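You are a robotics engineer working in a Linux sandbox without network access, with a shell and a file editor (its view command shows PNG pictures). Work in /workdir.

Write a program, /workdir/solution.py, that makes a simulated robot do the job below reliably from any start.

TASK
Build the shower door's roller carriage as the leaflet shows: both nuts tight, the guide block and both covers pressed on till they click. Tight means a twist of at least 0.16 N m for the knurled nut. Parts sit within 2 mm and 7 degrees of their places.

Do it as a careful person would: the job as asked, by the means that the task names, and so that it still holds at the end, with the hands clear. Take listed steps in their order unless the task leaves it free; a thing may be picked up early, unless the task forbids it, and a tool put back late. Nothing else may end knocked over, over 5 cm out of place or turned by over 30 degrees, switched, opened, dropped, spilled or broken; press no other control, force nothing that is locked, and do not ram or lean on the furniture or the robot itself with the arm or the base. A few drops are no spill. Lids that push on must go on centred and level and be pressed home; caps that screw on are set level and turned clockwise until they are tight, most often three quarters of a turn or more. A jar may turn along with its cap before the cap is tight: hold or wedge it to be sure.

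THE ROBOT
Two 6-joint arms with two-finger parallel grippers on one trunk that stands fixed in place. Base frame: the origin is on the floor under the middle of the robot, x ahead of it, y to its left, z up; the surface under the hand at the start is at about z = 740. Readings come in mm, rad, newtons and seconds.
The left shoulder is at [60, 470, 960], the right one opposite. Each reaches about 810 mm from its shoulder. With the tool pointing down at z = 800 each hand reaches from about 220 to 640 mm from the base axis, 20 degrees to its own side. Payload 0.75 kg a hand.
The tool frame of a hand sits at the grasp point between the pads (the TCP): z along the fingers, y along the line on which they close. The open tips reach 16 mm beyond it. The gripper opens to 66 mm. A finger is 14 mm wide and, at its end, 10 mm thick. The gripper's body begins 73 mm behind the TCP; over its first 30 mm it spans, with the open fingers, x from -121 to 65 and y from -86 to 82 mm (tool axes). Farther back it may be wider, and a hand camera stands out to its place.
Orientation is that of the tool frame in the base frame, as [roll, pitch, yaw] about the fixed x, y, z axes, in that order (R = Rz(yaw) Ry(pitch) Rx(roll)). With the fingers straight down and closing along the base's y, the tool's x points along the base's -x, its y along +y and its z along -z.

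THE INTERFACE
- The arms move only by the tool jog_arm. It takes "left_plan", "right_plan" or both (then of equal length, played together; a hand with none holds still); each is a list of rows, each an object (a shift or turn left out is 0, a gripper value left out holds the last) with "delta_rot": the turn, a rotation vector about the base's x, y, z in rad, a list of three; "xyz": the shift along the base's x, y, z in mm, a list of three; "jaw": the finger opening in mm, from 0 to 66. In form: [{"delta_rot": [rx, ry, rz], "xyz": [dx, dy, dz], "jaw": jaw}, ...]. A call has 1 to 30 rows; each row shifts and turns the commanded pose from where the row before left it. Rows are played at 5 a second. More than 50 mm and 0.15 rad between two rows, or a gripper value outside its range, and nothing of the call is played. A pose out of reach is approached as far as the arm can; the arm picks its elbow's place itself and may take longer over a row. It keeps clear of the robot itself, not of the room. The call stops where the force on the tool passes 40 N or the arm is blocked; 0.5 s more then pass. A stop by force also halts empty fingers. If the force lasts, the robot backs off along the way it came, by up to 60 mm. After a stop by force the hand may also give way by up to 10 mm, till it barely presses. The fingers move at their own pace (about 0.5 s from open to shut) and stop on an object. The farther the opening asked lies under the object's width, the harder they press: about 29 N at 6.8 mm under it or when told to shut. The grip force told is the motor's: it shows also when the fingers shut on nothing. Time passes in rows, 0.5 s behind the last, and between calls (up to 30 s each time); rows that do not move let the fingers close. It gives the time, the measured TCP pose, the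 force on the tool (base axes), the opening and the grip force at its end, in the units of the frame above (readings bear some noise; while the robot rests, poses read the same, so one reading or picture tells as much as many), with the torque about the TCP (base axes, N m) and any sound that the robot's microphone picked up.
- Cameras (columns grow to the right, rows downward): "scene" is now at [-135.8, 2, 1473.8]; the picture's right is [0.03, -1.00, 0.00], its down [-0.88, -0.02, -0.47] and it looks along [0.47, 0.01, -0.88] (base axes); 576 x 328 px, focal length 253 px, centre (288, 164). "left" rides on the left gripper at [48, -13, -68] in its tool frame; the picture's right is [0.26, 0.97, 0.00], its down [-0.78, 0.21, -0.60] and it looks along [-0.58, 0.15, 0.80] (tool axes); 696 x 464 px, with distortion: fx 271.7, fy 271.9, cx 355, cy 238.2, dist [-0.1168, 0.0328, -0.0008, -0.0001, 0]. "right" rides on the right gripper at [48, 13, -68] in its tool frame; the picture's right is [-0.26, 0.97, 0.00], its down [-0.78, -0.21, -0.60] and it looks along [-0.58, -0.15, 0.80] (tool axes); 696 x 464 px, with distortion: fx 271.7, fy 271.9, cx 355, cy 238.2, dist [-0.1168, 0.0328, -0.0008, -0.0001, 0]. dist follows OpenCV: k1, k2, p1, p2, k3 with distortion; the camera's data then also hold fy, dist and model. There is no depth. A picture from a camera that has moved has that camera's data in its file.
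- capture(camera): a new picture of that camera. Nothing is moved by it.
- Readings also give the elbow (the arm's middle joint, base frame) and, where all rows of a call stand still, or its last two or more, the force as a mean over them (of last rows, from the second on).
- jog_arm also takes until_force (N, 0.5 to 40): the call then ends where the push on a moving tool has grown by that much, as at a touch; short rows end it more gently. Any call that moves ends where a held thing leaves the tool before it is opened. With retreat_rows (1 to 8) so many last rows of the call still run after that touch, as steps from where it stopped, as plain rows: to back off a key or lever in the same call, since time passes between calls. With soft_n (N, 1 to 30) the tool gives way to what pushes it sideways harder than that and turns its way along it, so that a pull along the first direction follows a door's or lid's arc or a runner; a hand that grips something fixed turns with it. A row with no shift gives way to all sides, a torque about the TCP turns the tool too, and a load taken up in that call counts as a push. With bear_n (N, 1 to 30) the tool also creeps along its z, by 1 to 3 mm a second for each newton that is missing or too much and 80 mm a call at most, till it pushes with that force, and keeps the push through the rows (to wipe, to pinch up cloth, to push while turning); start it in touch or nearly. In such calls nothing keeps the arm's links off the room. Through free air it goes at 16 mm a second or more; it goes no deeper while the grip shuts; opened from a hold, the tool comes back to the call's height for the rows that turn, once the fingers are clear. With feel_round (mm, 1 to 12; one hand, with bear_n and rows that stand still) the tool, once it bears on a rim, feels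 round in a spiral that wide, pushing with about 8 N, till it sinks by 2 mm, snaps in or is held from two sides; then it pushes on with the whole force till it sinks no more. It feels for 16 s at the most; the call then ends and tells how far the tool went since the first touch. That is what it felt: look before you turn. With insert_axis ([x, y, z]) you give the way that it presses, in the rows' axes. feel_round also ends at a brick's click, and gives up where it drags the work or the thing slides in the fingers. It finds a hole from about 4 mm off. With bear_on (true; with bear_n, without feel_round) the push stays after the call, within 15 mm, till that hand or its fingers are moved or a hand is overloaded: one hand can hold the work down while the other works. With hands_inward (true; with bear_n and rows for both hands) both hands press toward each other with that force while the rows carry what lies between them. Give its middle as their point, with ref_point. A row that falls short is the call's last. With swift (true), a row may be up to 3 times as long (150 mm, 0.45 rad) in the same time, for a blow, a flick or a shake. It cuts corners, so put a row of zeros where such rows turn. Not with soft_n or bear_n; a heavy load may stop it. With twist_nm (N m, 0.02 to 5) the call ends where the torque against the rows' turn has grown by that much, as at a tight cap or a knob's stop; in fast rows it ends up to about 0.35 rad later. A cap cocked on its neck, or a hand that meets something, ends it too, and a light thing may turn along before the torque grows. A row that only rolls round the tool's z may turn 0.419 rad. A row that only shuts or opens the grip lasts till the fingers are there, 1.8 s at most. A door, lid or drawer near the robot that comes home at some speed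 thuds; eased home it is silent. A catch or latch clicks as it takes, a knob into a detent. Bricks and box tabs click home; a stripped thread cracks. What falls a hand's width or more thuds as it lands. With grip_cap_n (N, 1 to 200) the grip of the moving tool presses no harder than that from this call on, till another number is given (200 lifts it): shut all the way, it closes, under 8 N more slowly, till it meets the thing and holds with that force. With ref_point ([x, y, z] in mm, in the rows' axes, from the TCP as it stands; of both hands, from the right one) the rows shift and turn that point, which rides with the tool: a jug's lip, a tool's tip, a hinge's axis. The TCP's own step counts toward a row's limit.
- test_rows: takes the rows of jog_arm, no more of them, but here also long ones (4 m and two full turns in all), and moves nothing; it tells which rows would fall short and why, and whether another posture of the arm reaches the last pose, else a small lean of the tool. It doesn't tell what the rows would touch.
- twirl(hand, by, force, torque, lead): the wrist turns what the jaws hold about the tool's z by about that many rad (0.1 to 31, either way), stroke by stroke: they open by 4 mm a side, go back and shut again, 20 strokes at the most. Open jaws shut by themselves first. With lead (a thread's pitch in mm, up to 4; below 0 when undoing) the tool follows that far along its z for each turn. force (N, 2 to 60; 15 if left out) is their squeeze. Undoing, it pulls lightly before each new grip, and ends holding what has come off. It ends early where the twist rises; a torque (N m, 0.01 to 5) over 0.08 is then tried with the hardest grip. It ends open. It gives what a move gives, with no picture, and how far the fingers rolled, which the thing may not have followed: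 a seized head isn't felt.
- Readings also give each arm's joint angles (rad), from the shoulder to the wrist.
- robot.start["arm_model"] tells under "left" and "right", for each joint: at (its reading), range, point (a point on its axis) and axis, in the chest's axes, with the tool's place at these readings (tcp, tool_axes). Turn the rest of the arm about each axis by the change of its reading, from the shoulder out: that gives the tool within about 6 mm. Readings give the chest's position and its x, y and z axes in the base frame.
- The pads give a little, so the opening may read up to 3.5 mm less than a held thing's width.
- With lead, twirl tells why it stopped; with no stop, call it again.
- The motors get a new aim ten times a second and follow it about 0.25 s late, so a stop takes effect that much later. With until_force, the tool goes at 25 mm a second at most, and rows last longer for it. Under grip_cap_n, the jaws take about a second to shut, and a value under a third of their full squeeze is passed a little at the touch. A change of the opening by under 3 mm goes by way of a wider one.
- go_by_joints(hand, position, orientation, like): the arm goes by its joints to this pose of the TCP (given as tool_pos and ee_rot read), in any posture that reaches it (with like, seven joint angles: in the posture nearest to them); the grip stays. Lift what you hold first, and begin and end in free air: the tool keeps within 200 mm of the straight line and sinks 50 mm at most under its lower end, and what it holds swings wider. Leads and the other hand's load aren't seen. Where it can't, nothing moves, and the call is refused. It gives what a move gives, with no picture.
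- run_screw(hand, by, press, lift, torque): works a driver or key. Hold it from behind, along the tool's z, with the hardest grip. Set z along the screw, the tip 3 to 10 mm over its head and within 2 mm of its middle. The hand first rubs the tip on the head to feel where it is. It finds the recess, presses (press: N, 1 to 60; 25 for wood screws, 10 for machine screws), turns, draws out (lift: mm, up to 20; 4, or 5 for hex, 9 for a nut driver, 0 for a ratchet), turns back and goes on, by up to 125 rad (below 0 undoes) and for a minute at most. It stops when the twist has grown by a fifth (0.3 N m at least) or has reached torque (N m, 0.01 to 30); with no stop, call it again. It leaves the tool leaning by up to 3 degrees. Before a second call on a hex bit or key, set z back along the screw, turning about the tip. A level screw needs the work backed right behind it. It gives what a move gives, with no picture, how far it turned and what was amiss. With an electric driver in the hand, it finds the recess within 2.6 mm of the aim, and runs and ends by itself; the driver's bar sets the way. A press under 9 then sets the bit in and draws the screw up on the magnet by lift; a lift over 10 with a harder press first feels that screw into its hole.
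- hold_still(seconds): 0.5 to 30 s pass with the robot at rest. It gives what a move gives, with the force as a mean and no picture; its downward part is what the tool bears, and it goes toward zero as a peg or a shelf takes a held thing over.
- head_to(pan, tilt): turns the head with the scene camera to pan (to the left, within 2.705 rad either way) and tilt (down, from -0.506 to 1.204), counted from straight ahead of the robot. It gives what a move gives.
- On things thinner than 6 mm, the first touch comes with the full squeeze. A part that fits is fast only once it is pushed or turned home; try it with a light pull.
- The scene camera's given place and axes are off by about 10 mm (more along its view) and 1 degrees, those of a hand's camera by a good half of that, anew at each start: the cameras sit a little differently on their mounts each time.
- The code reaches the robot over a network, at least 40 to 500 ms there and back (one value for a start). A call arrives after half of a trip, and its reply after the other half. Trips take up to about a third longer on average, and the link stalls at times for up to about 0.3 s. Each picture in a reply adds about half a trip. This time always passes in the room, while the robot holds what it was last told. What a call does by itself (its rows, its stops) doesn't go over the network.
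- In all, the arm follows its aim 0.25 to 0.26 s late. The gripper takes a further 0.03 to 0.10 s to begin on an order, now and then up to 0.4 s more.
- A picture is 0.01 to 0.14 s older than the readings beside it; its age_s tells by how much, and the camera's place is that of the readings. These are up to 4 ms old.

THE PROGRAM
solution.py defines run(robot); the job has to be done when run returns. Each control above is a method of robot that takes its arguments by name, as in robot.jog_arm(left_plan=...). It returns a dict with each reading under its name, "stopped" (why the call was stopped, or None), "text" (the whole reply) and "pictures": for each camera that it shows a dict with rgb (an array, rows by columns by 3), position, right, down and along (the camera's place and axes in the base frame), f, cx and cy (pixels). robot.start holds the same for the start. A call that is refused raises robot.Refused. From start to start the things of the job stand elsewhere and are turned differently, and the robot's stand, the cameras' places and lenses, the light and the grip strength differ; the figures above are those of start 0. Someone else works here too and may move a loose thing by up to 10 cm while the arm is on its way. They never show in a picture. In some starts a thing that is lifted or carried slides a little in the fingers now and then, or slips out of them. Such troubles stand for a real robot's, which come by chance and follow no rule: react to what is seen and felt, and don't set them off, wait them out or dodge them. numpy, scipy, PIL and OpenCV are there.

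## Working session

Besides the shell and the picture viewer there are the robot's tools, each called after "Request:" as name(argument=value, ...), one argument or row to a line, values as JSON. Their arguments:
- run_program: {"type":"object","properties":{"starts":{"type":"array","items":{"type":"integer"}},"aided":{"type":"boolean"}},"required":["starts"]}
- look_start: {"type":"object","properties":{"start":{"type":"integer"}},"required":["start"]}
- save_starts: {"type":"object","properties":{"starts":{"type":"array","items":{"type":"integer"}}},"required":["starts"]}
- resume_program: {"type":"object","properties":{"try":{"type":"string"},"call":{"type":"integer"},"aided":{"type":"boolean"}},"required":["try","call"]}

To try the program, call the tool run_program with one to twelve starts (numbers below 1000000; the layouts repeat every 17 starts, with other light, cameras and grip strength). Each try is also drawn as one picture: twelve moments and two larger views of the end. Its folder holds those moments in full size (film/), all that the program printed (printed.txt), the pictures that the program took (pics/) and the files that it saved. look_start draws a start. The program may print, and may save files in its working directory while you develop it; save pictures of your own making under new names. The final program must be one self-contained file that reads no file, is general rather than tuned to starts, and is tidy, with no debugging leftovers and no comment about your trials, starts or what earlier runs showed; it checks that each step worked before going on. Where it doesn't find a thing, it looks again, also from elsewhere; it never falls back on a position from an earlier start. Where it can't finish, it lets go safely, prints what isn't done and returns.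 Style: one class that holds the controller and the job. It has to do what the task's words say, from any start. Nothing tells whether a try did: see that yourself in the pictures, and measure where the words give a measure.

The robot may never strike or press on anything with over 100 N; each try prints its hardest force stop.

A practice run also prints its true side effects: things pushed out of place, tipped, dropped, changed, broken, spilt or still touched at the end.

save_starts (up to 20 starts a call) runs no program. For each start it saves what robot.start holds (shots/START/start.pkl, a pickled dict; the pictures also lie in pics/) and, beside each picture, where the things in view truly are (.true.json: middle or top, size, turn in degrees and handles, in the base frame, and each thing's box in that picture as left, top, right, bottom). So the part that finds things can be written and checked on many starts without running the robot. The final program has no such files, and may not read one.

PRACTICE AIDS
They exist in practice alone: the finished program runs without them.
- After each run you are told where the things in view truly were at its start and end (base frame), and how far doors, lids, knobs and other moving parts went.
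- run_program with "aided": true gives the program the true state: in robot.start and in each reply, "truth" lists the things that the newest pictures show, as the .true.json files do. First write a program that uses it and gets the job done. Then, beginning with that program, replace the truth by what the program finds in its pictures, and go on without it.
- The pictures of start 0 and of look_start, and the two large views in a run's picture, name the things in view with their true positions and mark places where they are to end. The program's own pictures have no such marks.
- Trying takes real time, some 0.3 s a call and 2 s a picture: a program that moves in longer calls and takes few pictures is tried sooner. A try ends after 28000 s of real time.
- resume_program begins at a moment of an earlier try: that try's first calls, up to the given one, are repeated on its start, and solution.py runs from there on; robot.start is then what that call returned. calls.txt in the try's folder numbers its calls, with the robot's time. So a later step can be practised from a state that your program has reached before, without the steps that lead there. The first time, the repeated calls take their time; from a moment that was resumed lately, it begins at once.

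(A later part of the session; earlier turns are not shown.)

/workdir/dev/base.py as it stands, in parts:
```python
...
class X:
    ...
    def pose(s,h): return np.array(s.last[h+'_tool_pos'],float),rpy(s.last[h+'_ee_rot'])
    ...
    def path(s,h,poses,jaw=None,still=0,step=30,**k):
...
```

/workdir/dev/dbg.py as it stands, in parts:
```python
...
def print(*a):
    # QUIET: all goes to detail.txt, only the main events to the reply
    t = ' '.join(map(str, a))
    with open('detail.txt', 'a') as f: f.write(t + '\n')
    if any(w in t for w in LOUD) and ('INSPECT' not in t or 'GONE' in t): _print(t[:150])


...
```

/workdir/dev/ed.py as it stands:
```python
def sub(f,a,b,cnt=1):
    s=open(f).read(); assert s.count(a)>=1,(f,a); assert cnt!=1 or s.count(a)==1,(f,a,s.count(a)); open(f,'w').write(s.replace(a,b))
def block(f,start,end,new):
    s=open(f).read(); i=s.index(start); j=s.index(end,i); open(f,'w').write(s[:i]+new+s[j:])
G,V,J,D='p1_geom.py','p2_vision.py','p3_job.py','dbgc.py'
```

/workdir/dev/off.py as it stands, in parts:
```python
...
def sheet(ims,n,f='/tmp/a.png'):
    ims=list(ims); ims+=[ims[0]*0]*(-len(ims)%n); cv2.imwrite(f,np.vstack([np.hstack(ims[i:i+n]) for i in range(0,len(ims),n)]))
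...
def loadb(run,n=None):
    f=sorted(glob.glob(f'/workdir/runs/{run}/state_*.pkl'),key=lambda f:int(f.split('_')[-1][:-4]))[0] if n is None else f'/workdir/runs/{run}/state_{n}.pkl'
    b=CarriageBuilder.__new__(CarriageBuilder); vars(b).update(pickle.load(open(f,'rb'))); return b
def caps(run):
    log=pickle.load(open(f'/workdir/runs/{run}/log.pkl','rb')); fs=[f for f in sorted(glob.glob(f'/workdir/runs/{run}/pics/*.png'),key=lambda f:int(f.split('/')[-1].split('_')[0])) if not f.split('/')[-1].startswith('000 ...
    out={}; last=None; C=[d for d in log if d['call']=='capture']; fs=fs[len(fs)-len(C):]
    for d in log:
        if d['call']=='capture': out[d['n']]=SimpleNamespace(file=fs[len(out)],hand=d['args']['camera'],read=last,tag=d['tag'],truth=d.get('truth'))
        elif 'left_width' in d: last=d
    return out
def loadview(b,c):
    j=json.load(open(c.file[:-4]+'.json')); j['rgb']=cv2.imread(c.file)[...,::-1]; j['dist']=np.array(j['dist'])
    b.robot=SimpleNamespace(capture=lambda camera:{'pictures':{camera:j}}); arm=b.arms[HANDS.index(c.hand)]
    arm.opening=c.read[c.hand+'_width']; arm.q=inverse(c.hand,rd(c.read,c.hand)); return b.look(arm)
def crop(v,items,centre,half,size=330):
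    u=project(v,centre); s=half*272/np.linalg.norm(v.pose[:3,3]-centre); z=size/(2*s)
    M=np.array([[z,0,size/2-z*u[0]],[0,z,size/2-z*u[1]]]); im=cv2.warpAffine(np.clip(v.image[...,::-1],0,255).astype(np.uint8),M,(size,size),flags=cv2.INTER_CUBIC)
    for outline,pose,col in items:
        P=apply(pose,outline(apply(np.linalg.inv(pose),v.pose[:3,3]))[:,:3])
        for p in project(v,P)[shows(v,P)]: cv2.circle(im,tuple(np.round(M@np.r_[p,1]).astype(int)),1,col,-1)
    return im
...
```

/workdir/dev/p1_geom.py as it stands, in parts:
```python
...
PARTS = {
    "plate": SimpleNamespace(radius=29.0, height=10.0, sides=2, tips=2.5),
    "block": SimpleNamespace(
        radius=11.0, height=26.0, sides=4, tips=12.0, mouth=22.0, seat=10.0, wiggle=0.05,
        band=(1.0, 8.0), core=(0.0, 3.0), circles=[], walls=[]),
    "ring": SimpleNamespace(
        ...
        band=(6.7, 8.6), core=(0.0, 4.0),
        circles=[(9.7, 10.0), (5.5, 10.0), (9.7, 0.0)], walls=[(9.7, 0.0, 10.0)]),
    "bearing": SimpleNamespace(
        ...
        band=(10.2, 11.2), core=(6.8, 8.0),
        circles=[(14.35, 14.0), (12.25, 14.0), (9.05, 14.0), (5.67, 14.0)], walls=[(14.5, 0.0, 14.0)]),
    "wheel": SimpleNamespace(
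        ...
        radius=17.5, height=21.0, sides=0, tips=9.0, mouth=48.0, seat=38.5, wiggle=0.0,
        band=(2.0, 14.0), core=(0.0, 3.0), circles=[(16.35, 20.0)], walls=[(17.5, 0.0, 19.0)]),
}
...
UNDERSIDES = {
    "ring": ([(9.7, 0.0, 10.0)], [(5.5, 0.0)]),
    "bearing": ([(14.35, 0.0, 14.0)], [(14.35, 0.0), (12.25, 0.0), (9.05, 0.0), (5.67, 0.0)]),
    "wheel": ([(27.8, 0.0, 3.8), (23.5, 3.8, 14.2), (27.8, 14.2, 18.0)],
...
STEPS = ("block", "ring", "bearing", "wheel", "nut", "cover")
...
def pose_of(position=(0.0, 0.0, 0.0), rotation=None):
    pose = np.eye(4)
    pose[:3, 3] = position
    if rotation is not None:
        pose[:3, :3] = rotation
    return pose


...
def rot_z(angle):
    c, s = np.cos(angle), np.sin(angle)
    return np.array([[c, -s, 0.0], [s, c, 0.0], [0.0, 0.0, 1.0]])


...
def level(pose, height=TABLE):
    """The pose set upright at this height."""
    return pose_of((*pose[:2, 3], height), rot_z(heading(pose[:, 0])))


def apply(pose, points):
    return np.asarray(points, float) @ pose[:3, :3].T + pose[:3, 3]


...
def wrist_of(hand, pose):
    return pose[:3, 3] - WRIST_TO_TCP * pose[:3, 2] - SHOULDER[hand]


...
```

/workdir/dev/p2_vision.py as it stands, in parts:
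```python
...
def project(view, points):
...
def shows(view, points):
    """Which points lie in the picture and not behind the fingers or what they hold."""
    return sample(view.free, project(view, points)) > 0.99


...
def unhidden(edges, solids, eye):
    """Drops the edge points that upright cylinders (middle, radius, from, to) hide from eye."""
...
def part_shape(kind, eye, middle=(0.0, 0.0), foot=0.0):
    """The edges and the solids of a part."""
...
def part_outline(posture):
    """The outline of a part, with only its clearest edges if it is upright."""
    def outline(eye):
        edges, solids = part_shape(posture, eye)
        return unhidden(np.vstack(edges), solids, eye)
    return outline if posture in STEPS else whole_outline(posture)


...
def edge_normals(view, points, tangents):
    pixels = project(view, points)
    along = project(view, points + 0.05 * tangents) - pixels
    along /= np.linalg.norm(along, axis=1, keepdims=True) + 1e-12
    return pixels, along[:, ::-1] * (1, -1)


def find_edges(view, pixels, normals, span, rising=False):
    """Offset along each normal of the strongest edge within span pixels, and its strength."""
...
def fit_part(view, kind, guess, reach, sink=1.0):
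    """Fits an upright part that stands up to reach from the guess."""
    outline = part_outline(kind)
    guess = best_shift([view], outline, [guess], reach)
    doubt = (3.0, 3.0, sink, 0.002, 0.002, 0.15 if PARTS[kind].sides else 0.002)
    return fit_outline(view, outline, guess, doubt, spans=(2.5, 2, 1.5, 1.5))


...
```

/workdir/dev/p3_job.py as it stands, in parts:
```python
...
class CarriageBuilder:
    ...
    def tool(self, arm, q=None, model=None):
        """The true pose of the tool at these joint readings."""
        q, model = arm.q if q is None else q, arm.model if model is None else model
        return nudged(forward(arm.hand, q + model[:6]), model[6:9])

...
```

View /tmp/a.png

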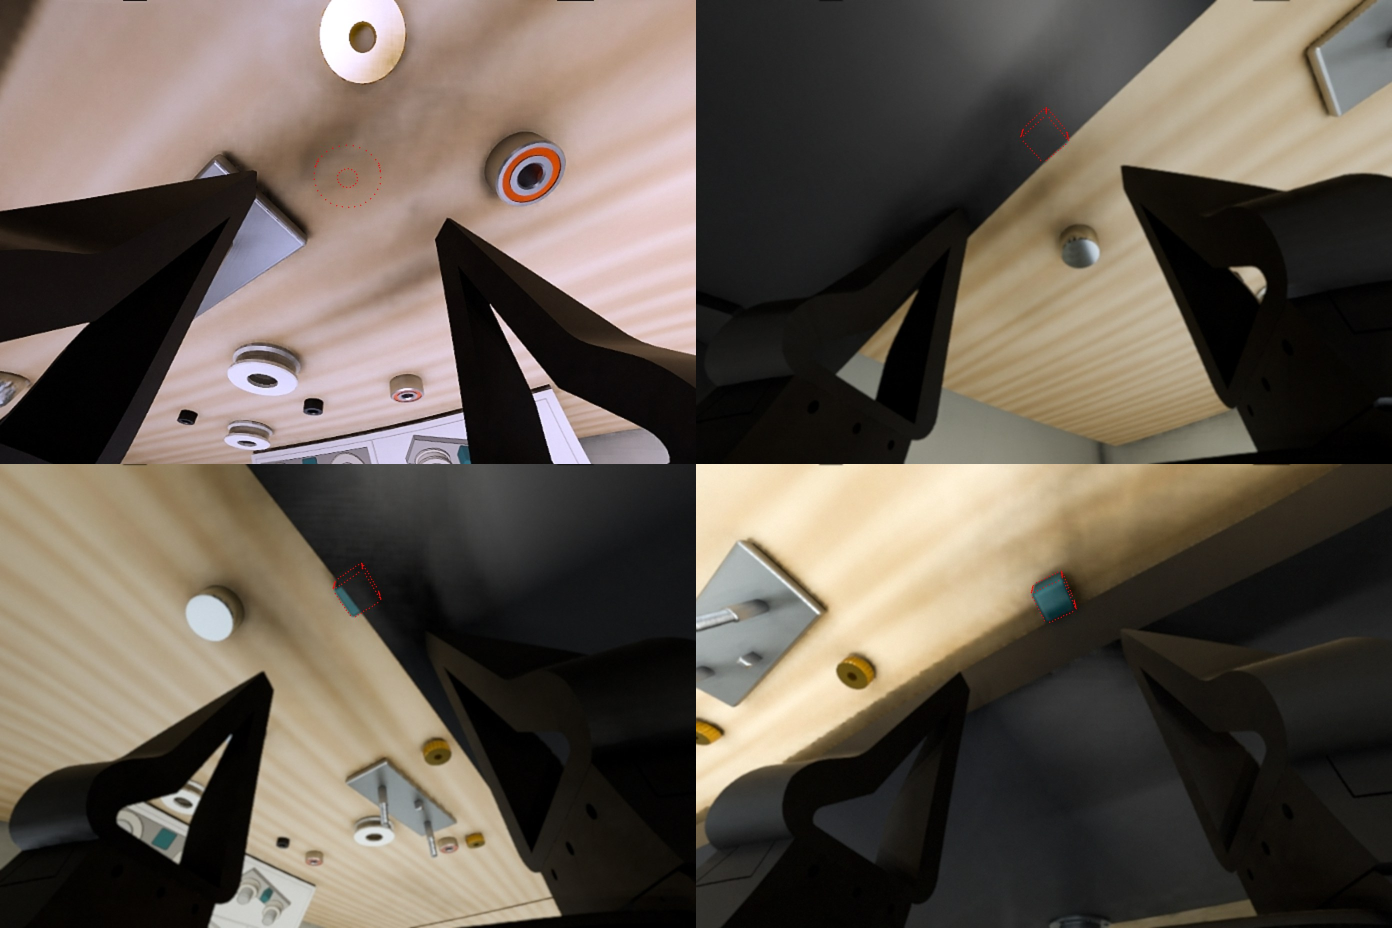

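```bash
cd /workdir/runs; sed -n '1,36p;68,90p' 026_start26/detail.txt | cut -c1-330; cd 026_start26; ls v27*.jpg v28*.jpg v29*.jpg 2>/dev/null
```

```text
[53] survey t 97.8 plate [364.34 -23.07] 9.4 votes 8.92 leaflet [652. -56.] -2 [('wheel', 299, 97, 1.3), ('ring', 569, 284, 1.1), ('bearing', 350, 179, 1.2), ('ring', 559, 175, 1.3), ('nut', 550, -167, 2.0), ('nut', 649, 188, 0.4), ('cover', 497, 166, 0.9), ('cover', 495, 2, 0.3), ('bearing', 336, -267, 0.8), ('block', 504, -164
[55] stray cover [195.76 180.71 740.  ]
[58] left hand out of reach, approached as far as the arm can: row 19 (row 19: the arm would meet the robot's body; short by 6.0 mm and 0.0 rad)
[61] left hand out of reach, approached as far as the arm can: row 18 (row 18: the arm would meet the robot's body; short by 4.0 mm and 0.0 rad)
[63] IDENTIFY [195.76 180.71 740.  ] upturned cover m0.13 s-40 | lying cover m0.17 s-45 | cover m0.12 s-54 | block m0.18 s-55 [205.88 179.69] 0 truth [('grooved wheel', [299.0, 102.0, 749.0], 0)]
[63] stray cover [193.72 174.37 740.  ]
[67] stray cover [648.75 190.58 740.  ]
[73] IDENTIFY [648.75 190.58 740.  ] nut m0.83 s96 | block m0.33 s-18 | ring m0.31 s-18 | upturned cover m0.24 s-23 [647.57 185.9 ] -0 truth [('knurled nut', [645.0, 195.0, 747.0], 0)]
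[77] spot cover True m0.94 s1.00 [0.15 0.04] in tool [ 1.15 -1.38 60.75]
[80] spot cover True m0.48 s1.00 [ 0.51 -0.04] in tool [ 1.63  0.93 24.19]
[81] settle 1 [-1.65 -0.01 -0.81] -> [-0.79  0.74 -0.79]
[82] shut True [ 2.28 -0.   24.41] tilt 0.5 w 34.0 g 28.1
[84] DROP cover [545.86 179.21 820.97]
[87] LOST cover at [498.84 166.97 829.59] w 4.9
[90] checkpoint dropped cover
[96] IDENTIFY [495.79   2.21 740.  ] cover m0.83 s84 | upturned cover m0.45 s7 | block m0.40 s0 | ring m0.38 s-4 [497.     1.67] 0 truth [('axle cover', [498.0, 8.0, 750.0], 0)]
[98] new parts [('cover', array([576.58, 107.18]), 0.28)]
[98] stray cover [577.2  107.75 740.  ]
[104] IDENTIFY [577.2  107.75 740.  ] upturned cover m0.58 s27 | cover m0.44 s9 | nut m0.44 s8 | block m0.41 s2 [576.4  109.26] -0 truth [('axle cover', [575.0, 115.0, 750.0], 180)]
[104] RIGHT upturned cover -> lying cover left [576.4  109.26 740.  ] yaw -0.79 lean 0.84 gap 11.4 [453.5 168. ] yaw -1.57 lean -0.66 gap 13.5
[107] spot upturned cover True m0.69 s1.00 [ 1.   -6.69] in tool [ 2.71 -0.6  90.13]
[110] spot upturned cover True m0.43 s1.00 [ 0.88 -1.28] in tool [ 6.34 -0.23 22.04]
[111] settle 1 [-0.1   2.34  0.56] -> [0.44 0.4  1.03]
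[112] shut True [ 8.82 -0.   20.33] tilt 43.6 w 34.1 g 29.7
[120] RIGHT lying cover -> cover left [453.51 168.22 740.  ] yaw -1.57 lean 0.84 gap 17.7 [429.5 144. ] yaw -1.57 lean -0.66 gap 11.1
[122] spot lying cover True m0.58 s1.00 [-7.5  -8.72] in tool [  0.92   0.65 108.5 ]
[122] new parts [('ring', array([400.52,  85.77]), 0.1)]
[125] spot lying cover True m0.47 s1.00 [2.11 2.49] in tool [14.95 -0.69 22.92]
[126] settle 1 [-0.87 -2.95  1.31] -> [-1.21  0.2   0.46]
[127] shut True [12.47  0.   24.77] tilt 41.8 w 34.1 g 29.5
[141] IDENTIFY [430.01 143.78 740.  ] cover m0.78 s74 | upturned cover m0.44 s6 | block m0.41 s2 | lying cover m0.36 s-7 [430.12 144.44] 49 truth [('axle cover', [429.0, 149.0, 750.0], 0)]
[141] RECOVERED cover 51 [(array([497.  ,   1.67, 740.  ]), 0), (array([430.12, 144.44, 740.  ]), 0)]
[143] spot nut False m0.29 s1.00 [ 2.86 -0.85] in tool [ 5.27 -1.12 59.12]
[146] spot wheel True m0.78 s1.00 [-0.48 -0.08] in tool [-1.04 -0.66 53.61]
[149] spot wheel True m0.65 s0.95 [-0.43 -0.11] in tool [ 4.33  0.69 18.19]
[151] settle 2 [1.41 0.53 0.39] -> [ 0.81 -0.18 -1.04]
[243] settle 1 [3.84 0.18 1.14] -> [ 0.72 -0.38  1.03]
[244] shut True [ 3.31  0.   29.58] tilt 0.7 w 20.8 g 29.4
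[246] DROP block [ 503.24 -130.01  818.15]
[249] LOST block at [ 505.12 -161.47  829.32] w 3.9
[252] checkpoint dropped block
[254] stray block [ 652.77 -162.63  740.  ]
[260] IDENTIFY [ 652.77 -162.63  740.  ] lying block m0.35 s-13 | block m0.29 s-27 | ring m0.26 s-28 | cover m0.24 s-30 [ 661.92 -164.58] -93 truth [('knurled nut', [554.0, -160.0, 747.0], 0)]
[260] stray block [ 653.95 -109.15  740.  ]
[267] IDENTIFY [ 653.95 -109.15  740.  ] block m0.32 s-18 | lying block m0.33 s-22 | ring m0.29 s-23 | nut m0.29 s-24 [660.32 -94.73] 0 truth [('leaflet', [746.0, -55.0, 873.0], 0)]
[269] new parts [('block', array([489.02, -33.43]), 0.35)]
[269] stray block [488.97 -33.38 740.  ]
[275] IDENTIFY [488.97 -33.38 740.  ] lying block m0.77 s92 | block m0.51 s26 | upturned block m0.39 s-4 | nut m0.32 s-18 [488.56 -32.12] -80 truth [('guide block', [490.0, -26.0, 751.0], 90)]
[275] RIGHT lying block -> block right [488.56 -32.12 740.  ] yaw 0.95 lean 0.84 gap 7.1 [ 465.5 -108. ] yaw -2.21 lean -0.66 gap 17.0
[277] spot lying block True m0.86 s1.00 [-0.31 -2.06] in tool [ 8.79  1.36 86.76]
[277] new parts [('cover', array([435.87, 107.69]), 0.14), ('block', array([490.78, -51.34]), 0.36)]
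[279] settle 1 [-3.65 -2.69 -4.04] -> [ 0.55 -0.86 -4.77]
[281] spot lying block True m0.75 s1.00 [-0.69  2.69] in tool [ 4.45 -1.65 23.14]
[282] settle 1 [-0.89 -4.47 -0.02] -> [ 0.83 -0.6   0.75]
[283] shut True [ 7.75  0.   20.43] tilt 43.7 w 21.2 g 30.3
[298] IDENTIFY [ 466.71 -107.39  740.  ] block m0.80 s98 | upturned block m0.62 s70 | lying block m0.59 s56 | nut m0.34 s-13 [ 467.2  -106.88] 96 truth [('guide block', [469.0, -101.0, 753.0], 0)]
[305] IDENTIFY [490.78 -51.34 740.  ] cover m0.07 s-65 | block m0.05 s-73 | lying block m0.03 s-76 | nut m0.04 s-81 [508.18 -35.8 ] 9 truth [('guide block', [469.0, -101.0, 753.0], 0)]
[305] RECOVERED block 53 [(array([490.78, -51.34, 740.  ]), 0), (array([ 467.2 , -106.88,  740.  ]), 0)]
calls 305 cpu 169
v275_id0.jpg
v275_id1.jpg
v275_id2.jpg
v277_spot.jpg
v281_spot.jpg
v298_id0.jpg
v298_id1.jpg
v298_id2.jpg
```

```bash
cd /workdir/runs/026_start26; python3 -c "
import cv2,numpy as np
ims=[cv2.resize(cv2.imread(f),None,fx=.5,fy=.5) for f in ['v143_spot.jpg','v80_spot.jpg','v63_id0.jpg','v63_id1.jpg']]
cv2.imwrite('/tmp/a.png',np.vstack([np.hstack(ims[:2]),np.hstack(ims[2:])]))"; tail -30 printed.txt | cut -c1-250
```

```text
[53] survey t 97.8 plate [364.34 -23.07] 9.4 votes 8.92 leaflet [652. -56.] -2 [('wheel', 299, 97, 1.3), ('ring', 569, 284, 1.1), ('bearing', 350, 179
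[84] DROP cover [545.86 179.21 820.97]
[87] LOST cover at [498.84 166.97 829.59] w 4.9
[141] RECOVERED cover 51 [(array([497.  ,   1.67, 740.  ]), 0), (array([430.12, 144.44, 740.  ]), 0)]
[154] DROP wheel [ 357.48 -138.07  825.73]
[157] LOST wheel at [ 359.01 -136.08  831.65] w 5.6
[176] RECOVERED wheel 16 [(array([298.85,  98.59, 740.  ]), 0), (array([ 379.18, -164.16,  740.  ]), 0)]
[185] DROP bearing [364.72 153.8  806.08]
[188] LOST bearing at [353.11 177.56 837.33] w 4.8
[207] RECOVERED bearing 16 [(array([ 336.07, -266.73,  740.  ]), 0), (array([320.29, 159.35, 740.  ]), 180)]
[216] DROP ring [592.74 293.19 824.16]
[219] LOST ring at [572.02 285.72 830.23] w 5.2
[236] RECOVERED ring 14 [(array([557.92, 175.16, 740.  ]), 0), (array([659.98, 215.72, 740.  ]), 180)]
[246] DROP block [ 503.24 -130.01  818.15]
[249] LOST block at [ 505.12 -161.47  829.32] w 3.9
[305] RECOVERED block 53 [(array([490.78, -51.34, 740.  ]), 0), (array([ 467.2 , -106.88,  740.  ]), 0)]
calls 305 cpu 169
```

View /tmp/a.png

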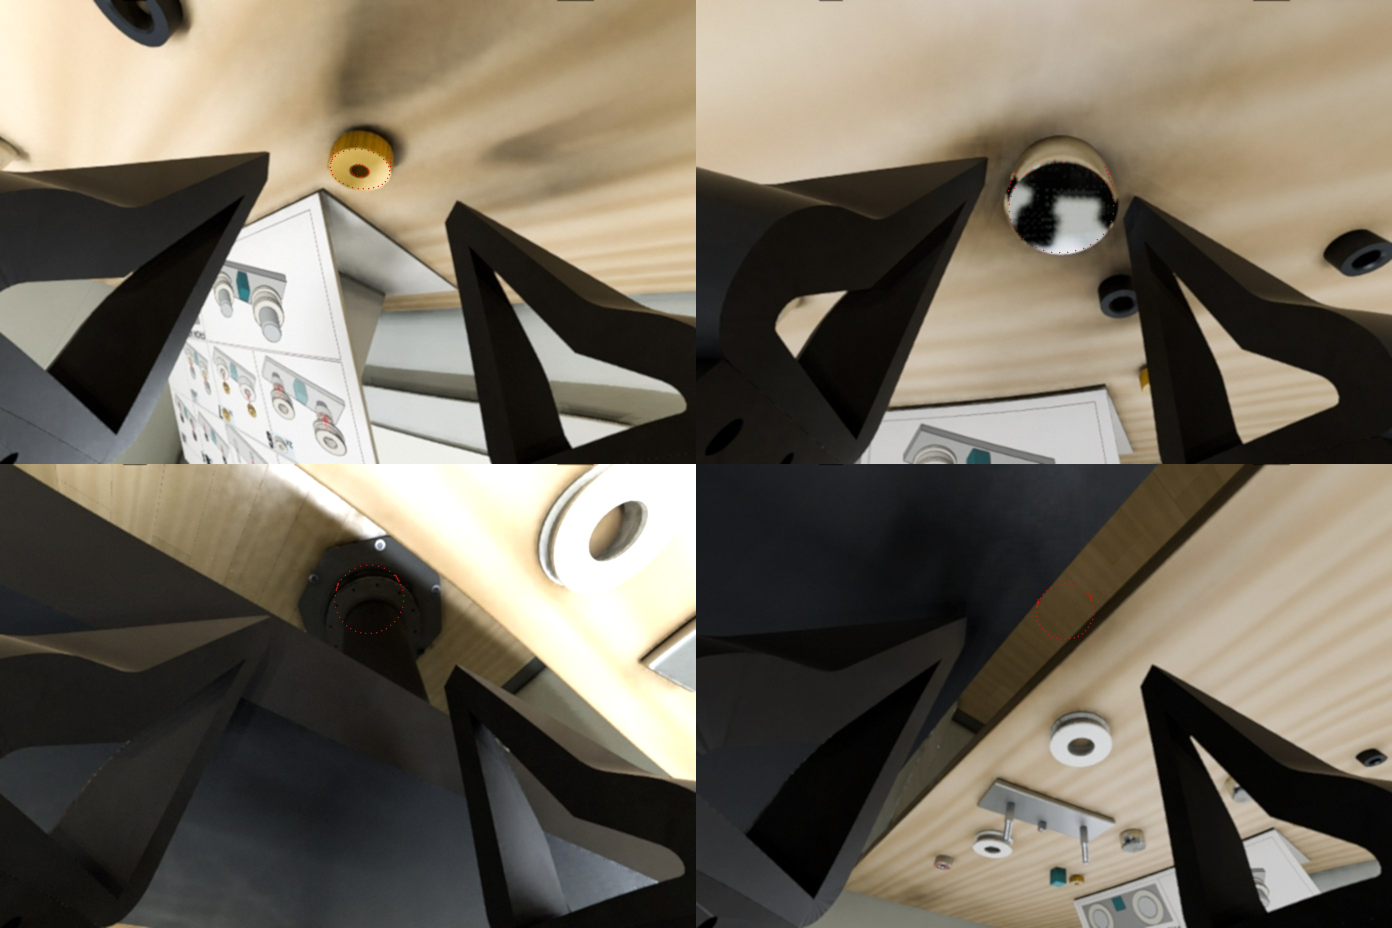

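```bash
cd /workdir/dev; export OMP_NUM_THREADS=1; cat > t20.py <<'E'
from off import *
run='026_start26'; b=loadb(run,90); C=caps(run)
b.arms[0].held=b.arms[1].held=None
v=loadview(b,C[143]); p=[p for p in b.loose if p.kind=='nut' and p.pose[0,3]>600][0]
ims=[]
for sink in (.03,1,3,6):
    f=fit_part(v,'nut',p.pose,8.8,sink); print(sink,f.match,f.seen,f.pose[:3,3])
    ims.append(crop(v,[(part_outline('nut'),f.pose,(0,0,255))],f.pose[:3,3]+[0,0,10],24,500))
print(b.arms[0].model*57.3, v.pose[:3,3])
sheet(ims,2)
E
python3 t20.py
```

```text
0.03 0.29310344827586204 1.0 [650.43 185.06 740.01]
1 0.896551724137931 1.0 [647.46 188.24 744.02]
3 0.9137931034482759 1.0 [647.09 188.61 744.46]
6 0.9137931034482759 1.0 [647.07 188.63 744.49]
[  0.58  -0.6   -0.    -3.69  -0.34  -0.57  19.1   87.39 -57.18 -19.58  27.82  -2.96   0.3   -0.29  -0.  ] [584.94 256.18 835.13]
```

View /tmp/a.png

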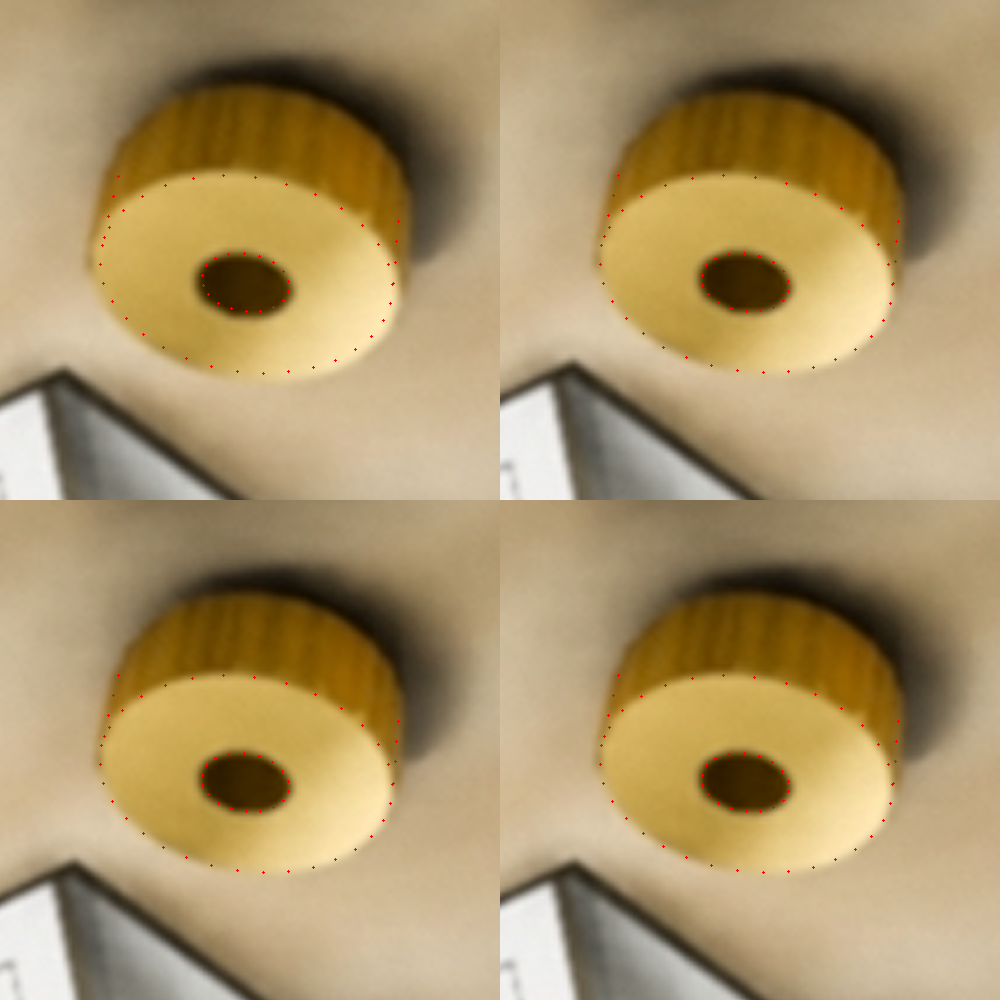

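```bash
cd /workdir/dev; export OMP_NUM_THREADS=1; ls -d ../runs/*/pics | wc -l; ls -d ../runs/*/pics | tr '\n' ' '; cat > t21.py <<'E'
from off import *
import re,os
for run in sorted(os.path.basename(os.path.dirname(d)) for d in glob.glob('/workdir/runs/02[3-6]*/pics')):
    try: b=loadb(run); C=caps(run)
    except Exception as e: print(run,e); continue
    if not hasattr(b,'leaflet'): b.leaflet=pose_of((2000,0,740))
    b.arms[0].held=b.arms[1].held=None
    f=f'/workdir/runs/{run}/detail.txt'; f=f if os.path.exists(f) else f'/workdir/runs/{run}/printed.txt'
    for l in open(f):
        m=re.match(r'\[(\d+)\] spot (\w+) (True|False) m([\d.]+) s[\d.]+ \[.*\] in tool \[(.*)\]',l)
        if not m or int(m[1]) not in C: continue
        try: v=loadview(b,C[int(m[1])])
        except Exception as e: continue
        t=b.tool(v.arm); loc=np.array(m[5].split(),float); p=level(pose_of(apply(t,loc))); k=m[2]
        if apply(t,loc)[2]>745: continue
        G=[p@pose_of(rotation=rot_z(y)) for y in (np.arange(6)*np.pi/12 if k=='block' else [0])]
        a=max((fit_part(v,k,g,4,.03) for g in G),key=lambda f:f.match); c=max((fit_part(v,k,g,4,2.) for g in G),key=lambda f:f.match)
        print(run,m[1],k,v.arm.hand,'near' if loc[2]<36 else 'far','out %.0f lean %.2f'%(np.linalg.norm(wrist_of(v.arm.hand,t)[:2]),np.arccos(-t[2,2])),'tight %.2f free %.2f dz %.1f'%(a.match,c.match,c.pose[2,3]-740))
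E
python3 t21.py > /tmp/z.txt; wc -l /tmp/z.txt; python3 - <<'E'
import numpy as np
R=[l.split() for l in open('/tmp/z.txt') if 'tight' in l]
for k in 'block ring bearing wheel nut cover'.split():
  for d in('far','near'):
    a=np.array([[float(r[i]) for i in(10,12,14)] for r in R if r[2]==k and r[4]==d and float(r[12])>.3])
    if len(a): print(k,d,len(a),'tight med %.2f min %.2f free med %.2f dz mean %.1f sd %.1f'%(np.median(a[:,0]),a[:,0].min(),np.median(a[:,1]),a[:,2].mean(),a[:,2].std()))
for r in R:
    if float(r[12])-float(r[10])>.2: print(*r)
E
```

```text
11
../runs/002_start1/pics ../runs/024_start12/pics ../runs/025_start20/pics ../runs/025_start39/pics ../runs/025_start59/pics ../runs/026_start21/pics ../runs/026_start26/pics ../runs/026_start28/pics ../runs/026_start31/pics ../runs/026_start35/pics ../runs/026_start44/pics 105 /tmp/z.txt
block far 9 tight med 0.83 min 0.70 free med 0.88 dz mean -1.2 sd 1.0
block near 9 tight med 0.67 min 0.55 free med 0.78 dz mean -1.0 sd 0.8
ring far 9 tight med 0.68 min 0.49 free med 0.78 dz mean 2.8 sd 1.3
ring near 9 tight med 0.49 min 0.41 free med 0.66 dz mean 2.1 sd 1.4
bearing far 9 tight med 0.77 min 0.67 free med 0.81 dz mean 1.0 sd 0.8
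bearing near 9 tight med 0.67 min 0.45 free med 0.74 dz mean 0.8 sd 0.5
wheel far 8 tight med 0.81 min 0.67 free med 0.81 dz mean 0.1 sd 0.7
wheel near 8 tight med 0.73 min 0.53 free med 0.72 dz mean -0.2 sd 0.4
nut far 8 tight med 0.86 min 0.33 free med 0.89 dz mean 0.6 sd 1.6
nut near 7 tight med 0.74 min 0.60 free med 0.78 dz mean 0.1 sd 0.5
cover far 8 tight med 0.88 min 0.60 free med 0.92 dz mean -1.3 sd 0.5
cover near 8 tight med 0.76 min 0.48 free med 0.81 dz mean -0.6 sd 0.9
025_start39 67 cover left near out 550 lean 0.67 tight 0.48 free 0.73 dz -1.6
025_start59 68 cover left near out 516 lean 0.66 tight 0.67 free 0.94 dz -1.4
026_start21 185 ring left near out 569 lean 0.24 tight 0.54 free 0.76 dz 2.4
026_start26 80 cover left near out 535 lean 0.00 tight 0.50 free 0.77 dz 1.7
026_start26 143 nut left far out 557 lean 0.48 tight 0.33 free 0.91 dz 4.4
026_start26 209 ring left far out 545 lean 0.01 tight 0.50 free 0.82 dz 5.8
026_start26 212 ring left near out 545 lean 0.01 tight 0.45 free 0.73 dz 5.3
026_start26 242 block right near out 544 lean 0.01 tight 0.66 free 0.92 dz -1.6
026_start28 261 ring left near out 434 lean 0.00 tight 0.41 free 0.65 dz 2.4
026_start44 64 cover right far out 481 lean 0.02 tight 0.60 free 0.92 dz -2.1
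```

```bash
cd /workdir/dev; export OMP_NUM_THREADS=1; cat > t22.py <<'E'
from off import *
import re,os
S=[]
for run in sorted(os.path.basename(os.path.dirname(d)) for d in glob.glob('/workdir/runs/02[3-6]*/pics')):
    try: b=loadb(run); C=caps(run)
    except Exception as e: print(run,e); continue
    if not hasattr(b,'leaflet'): b.leaflet=pose_of((2000,0,740))
    b.arms[0].held=b.arms[1].held=None
    f=f'/workdir/runs/{run}/detail.txt'; f=f if os.path.exists(f) else f'/workdir/runs/{run}/printed.txt'
    for l in open(f):
        m=re.match(r'\[(\d+)\] spot (\w+) (True|False) m([\d.]+) s[\d.]+ \[.*\] in tool \[(.*)\]',l)
        if not m or int(m[1]) not in C or float(m[4])<.2: continue
        v=loadview(b,C[int(m[1])])
        t=b.tool(v.arm); loc=np.array(m[5].split(),float); p=level(pose_of(apply(t,loc))); k=m[2]
        if apply(t,loc)[2]>745 or k=='block' or (run=='026_start26' and v.arm.hand=='left'): continue
        S.append((run,k,v,p))
for k in STEPS[1:]:
    P=PARTS[k]; groups=[('c',c) for c in P.circles]+[('w',w) for w in P.walls]; out={g:[] for g in groups}
    for run,kk,v,p in S:
        if kk!=k: continue
        f=fit_part(v,k,p,4,.03); eye=apply(np.linalg.inv(f.pose),v.pose[:3,3]); E,sol=part_shape(k,eye)
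        for g,e in zip(groups,E):
            e=unhidden(e,sol,eye)
            if not len(e): continue
            pts=apply(f.pose,e[:,:3]); ok=shows(v,pts)
            if ok.sum()<3: continue
            e=e[ok]; pts=pts[ok]; px,n=edge_normals(v,pts,e[:,3:]); o,s=find_edges(v,px,n,2.5)
            rad=e[:,:3]*[1,1,0]; rad/=np.linalg.norm(rad,axis=1,keepdims=True); d=((project(v,pts+.1*rad)-px)*n).sum(1)/.1
            good=s>8
            if good.sum()>2: out[g].append((np.median((o/d)[good]),np.std((o/d)[good]),good.mean()))
    for g in groups: a=np.array(out[g]); print(k,g,len(a),'dr mean %.2f sd %.2f within %.2f strong %.2f'%(a[:,0].mean(),a[:,0].std(),a[:,1].mean(),a[:,2].mean()))
ims=[crop(v,[(part_outline(k),f.pose,(0,0,255))],f.pose[:3,3]+[0,0,6],16,450) for run,k,v,p in S if k=='ring' for f in [fit_part(v,k,p,4,.03)]][1::2]
sheet(ims[:6],3)
E
python3 t22.py
```

```text
025_start20 list index out of range
ring ('c', (9.7, 10.0)) 16 dr mean 0.21 sd 0.53 within 0.48 strong 0.90
ring ('c', (5.5, 10.0)) 16 dr mean 0.25 sd 0.31 within 0.61 strong 0.89
ring ('c', (9.7, 0.0)) 16 dr mean 0.09 sd 0.14 within 0.21 strong 0.96
ring ('w', (9.7, 0.0, 10.0)) 15 dr mean 0.16 sd 0.09 within 0.18 strong 0.94
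bearing ('c', (14.35, 14.0)) 16 dr mean -0.14 sd 0.27 within 0.53 strong 0.96
bearing ('c', (12.25, 14.0)) 16 dr mean 0.37 sd 0.22 within 0.35 strong 1.00
bearing ('c', (9.05, 14.0)) 16 dr mean 0.25 sd 0.71 within 0.54 strong 0.98
bearing ('c', (5.67, 14.0)) 16 dr mean -0.02 sd 0.76 within 0.76 strong 0.99
bearing ('w', (14.5, 0.0, 14.0)) 16 dr mean 0.07 sd 0.39 within 0.32 strong 0.91
wheel ('c', (27.8, 18.0)) 16 dr mean 0.00 sd 0.14 within 0.98 strong 0.94
wheel ('c', (12.0, 18.0)) 16 dr mean 1.15 sd 3.94 within 1.15 strong 0.95
nut ('c', (13.5, 14.0)) 14 dr mean -0.04 sd 0.13 within 0.31 strong 0.98
nut ('c', (4.03, 14.0)) 14 dr mean 0.19 sd 0.13 within 0.23 strong 0.94
nut ('w', (13.5, 4.0, 14.0)) 14 dr mean -1.62 sd 6.25 within 0.97 strong 0.99
cover ('c', (16.35, 20.0)) 14 dr mean -0.20 sd 0.08 within 0.19 strong 0.99
cover ('w', (17.5, 0.0, 19.0)) 12 dr mean 0.03 sd 0.12 within 0.19 strong 0.91
```

View /tmp/a.png

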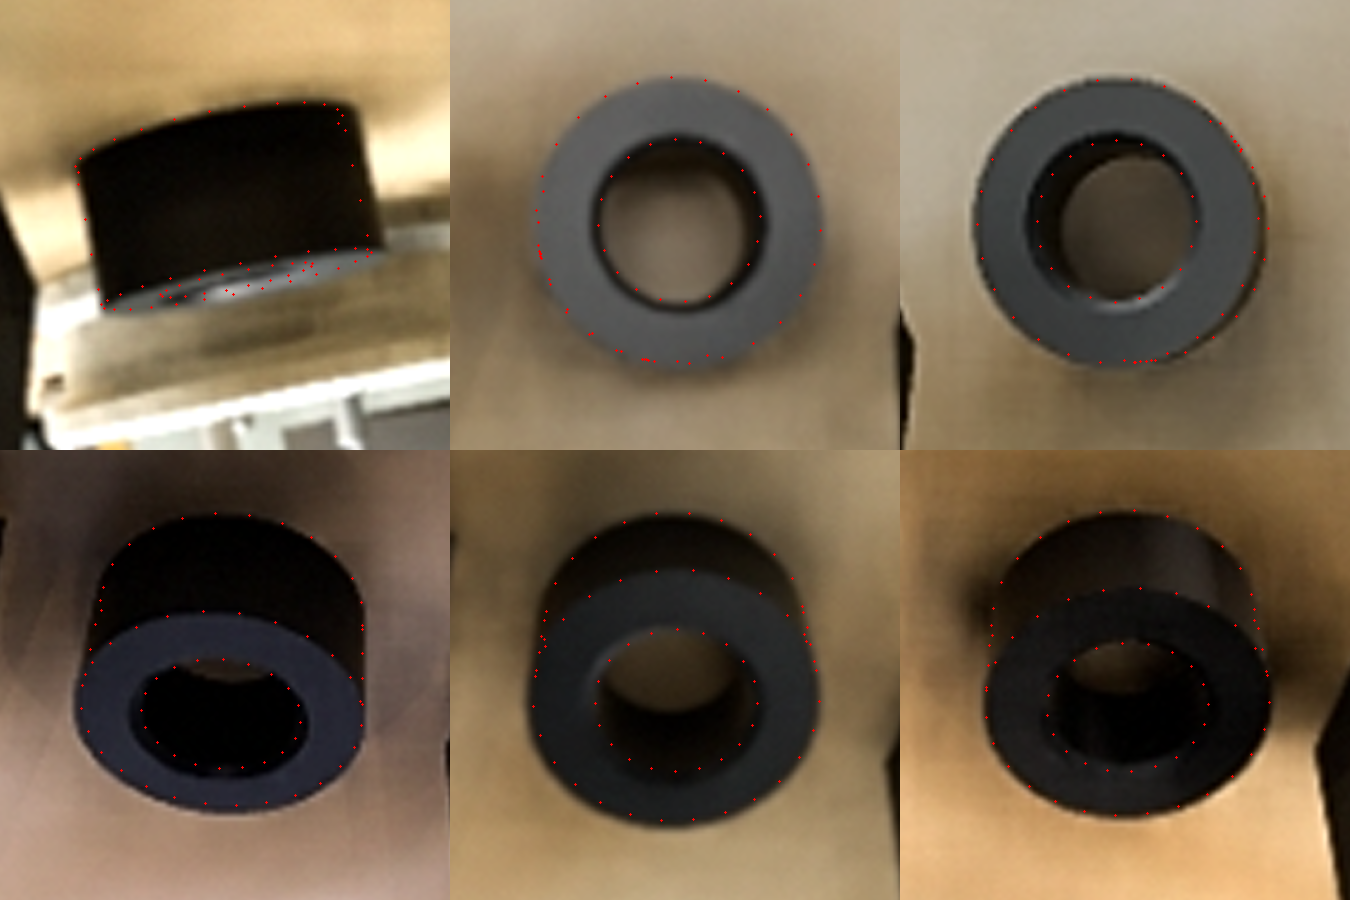

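```bash
cd /workdir/dev; export OMP_NUM_THREADS=1; mkdir -p bak2; cp p1_geom.py p2_vision.py p3_job.py bak2/; python3 - <<'E'
from ed import *
sub(G,"circles=[(9.7, 10.0), (5.5, 10.0), (9.7, 0.0)], walls=[(9.7, 0.0, 10.0)]","circles=[(9.9, 10.0), (5.85, 10.0), (9.8, 0.0)], walls=[(9.9, 0.0, 10.0)]")
sub(G,'"ring": ([(9.7, 0.0, 10.0)], [(5.5, 0.0)])','"ring": ([(9.8, 0.0, 10.0)], [(5.85, 0.0)])')
sub(G,"circles=[(14.35, 14.0), (12.25, 14.0), (9.05, 14.0), (5.67, 14.0)]","circles=[(14.3, 14.0), (12.5, 14.0), (9.15, 14.0), (5.67, 14.0)]")
sub(G,"[(14.35, 0.0, 14.0)], [(14.35, 0.0), (12.25, 0.0), (9.05, 0.0), (5.67, 0.0)]","[(14.3, 0.0, 14.0)], [(14.3, 0.0), (12.5, 0.0), (9.15, 0.0), (5.67, 0.0)]")
sub(G,"(4.03, 14.0)","(4.2, 14.0)")
sub(G,"circles=[(16.35, 20.0)]","circles=[(16.2, 20.0)]")
E
python3 t21.py > /tmp/z.txt; python3 - <<'E'
import numpy as np
R=[l.split() for l in open('/tmp/z.txt') if 'tight' in l]
for k in 'block ring bearing wheel nut cover'.split():
  for d in('far','near'):
    a=np.array([[float(r[i]) for i in(10,12,14)] for r in R if r[2]==k and r[4]==d and float(r[12])>.3])
    if len(a): print(k,d,len(a),'tight med %.2f min %.2f free med %.2f dz mean %.1f sd %.1f'%(np.median(a[:,0]),a[:,0].min(),np.median(a[:,1]),a[:,2].mean(),a[:,2].std()))
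for r in R:
    if float(r[12])-float(r[10])>.15: print(*r)
E
```

```text
block far 9 tight med 0.83 min 0.70 free med 0.88 dz mean -1.2 sd 1.0
block near 9 tight med 0.67 min 0.55 free med 0.78 dz mean -1.0 sd 0.8
ring far 9 tight med 0.79 min 0.50 free med 0.90 dz mean 1.3 sd 1.0
ring near 9 tight med 0.67 min 0.45 free med 0.75 dz mean 1.3 sd 1.1
bearing far 9 tight med 0.78 min 0.72 free med 0.79 dz mean 0.0 sd 0.5
bearing near 9 tight med 0.77 min 0.69 free med 0.78 dz mean 0.3 sd 0.5
wheel far 8 tight med 0.81 min 0.67 free med 0.81 dz mean 0.1 sd 0.7
wheel near 8 tight med 0.73 min 0.53 free med 0.72 dz mean -0.2 sd 0.4
nut far 8 tight med 0.90 min 0.34 free med 0.91 dz mean 0.4 sd 1.6
nut near 7 tight med 0.91 min 0.52 free med 0.91 dz mean -0.1 sd 0.6
cover far 8 tight med 0.93 min 0.83 free med 0.95 dz mean -0.4 sd 0.5
cover near 8 tight med 0.85 min 0.31 free med 0.89 dz mean 0.2 sd 0.8
026_start21 185 ring left near out 569 lean 0.24 tight 0.67 free 0.97 dz 1.5
026_start26 80 cover left near out 535 lean 0.00 tight 0.31 free 0.90 dz 2.2
026_start26 143 nut left far out 557 lean 0.48 tight 0.34 free 0.90 dz 4.2
026_start26 209 ring left far out 545 lean 0.01 tight 0.50 free 0.90 dz 4.0
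026_start26 212 ring left near out 545 lean 0.01 tight 0.45 free 0.87 dz 4.0
026_start26 242 block right near out 544 lean 0.01 tight 0.66 free 0.92 dz -1.6
026_start28 128 nut left near out 518 lean 0.01 tight 0.52 free 0.72 dz -1.3
026_start28 198 wheel left far out 521 lean 0.00 tight 0.67 free 0.84 dz -1.4
026_start35 283 block right far out 358 lean 0.01 tight 0.83 free 0.98 dz -3.1
026_start35 286 block right near out 360 lean 0.01 tight 0.67 free 0.86 dz -2.0
```

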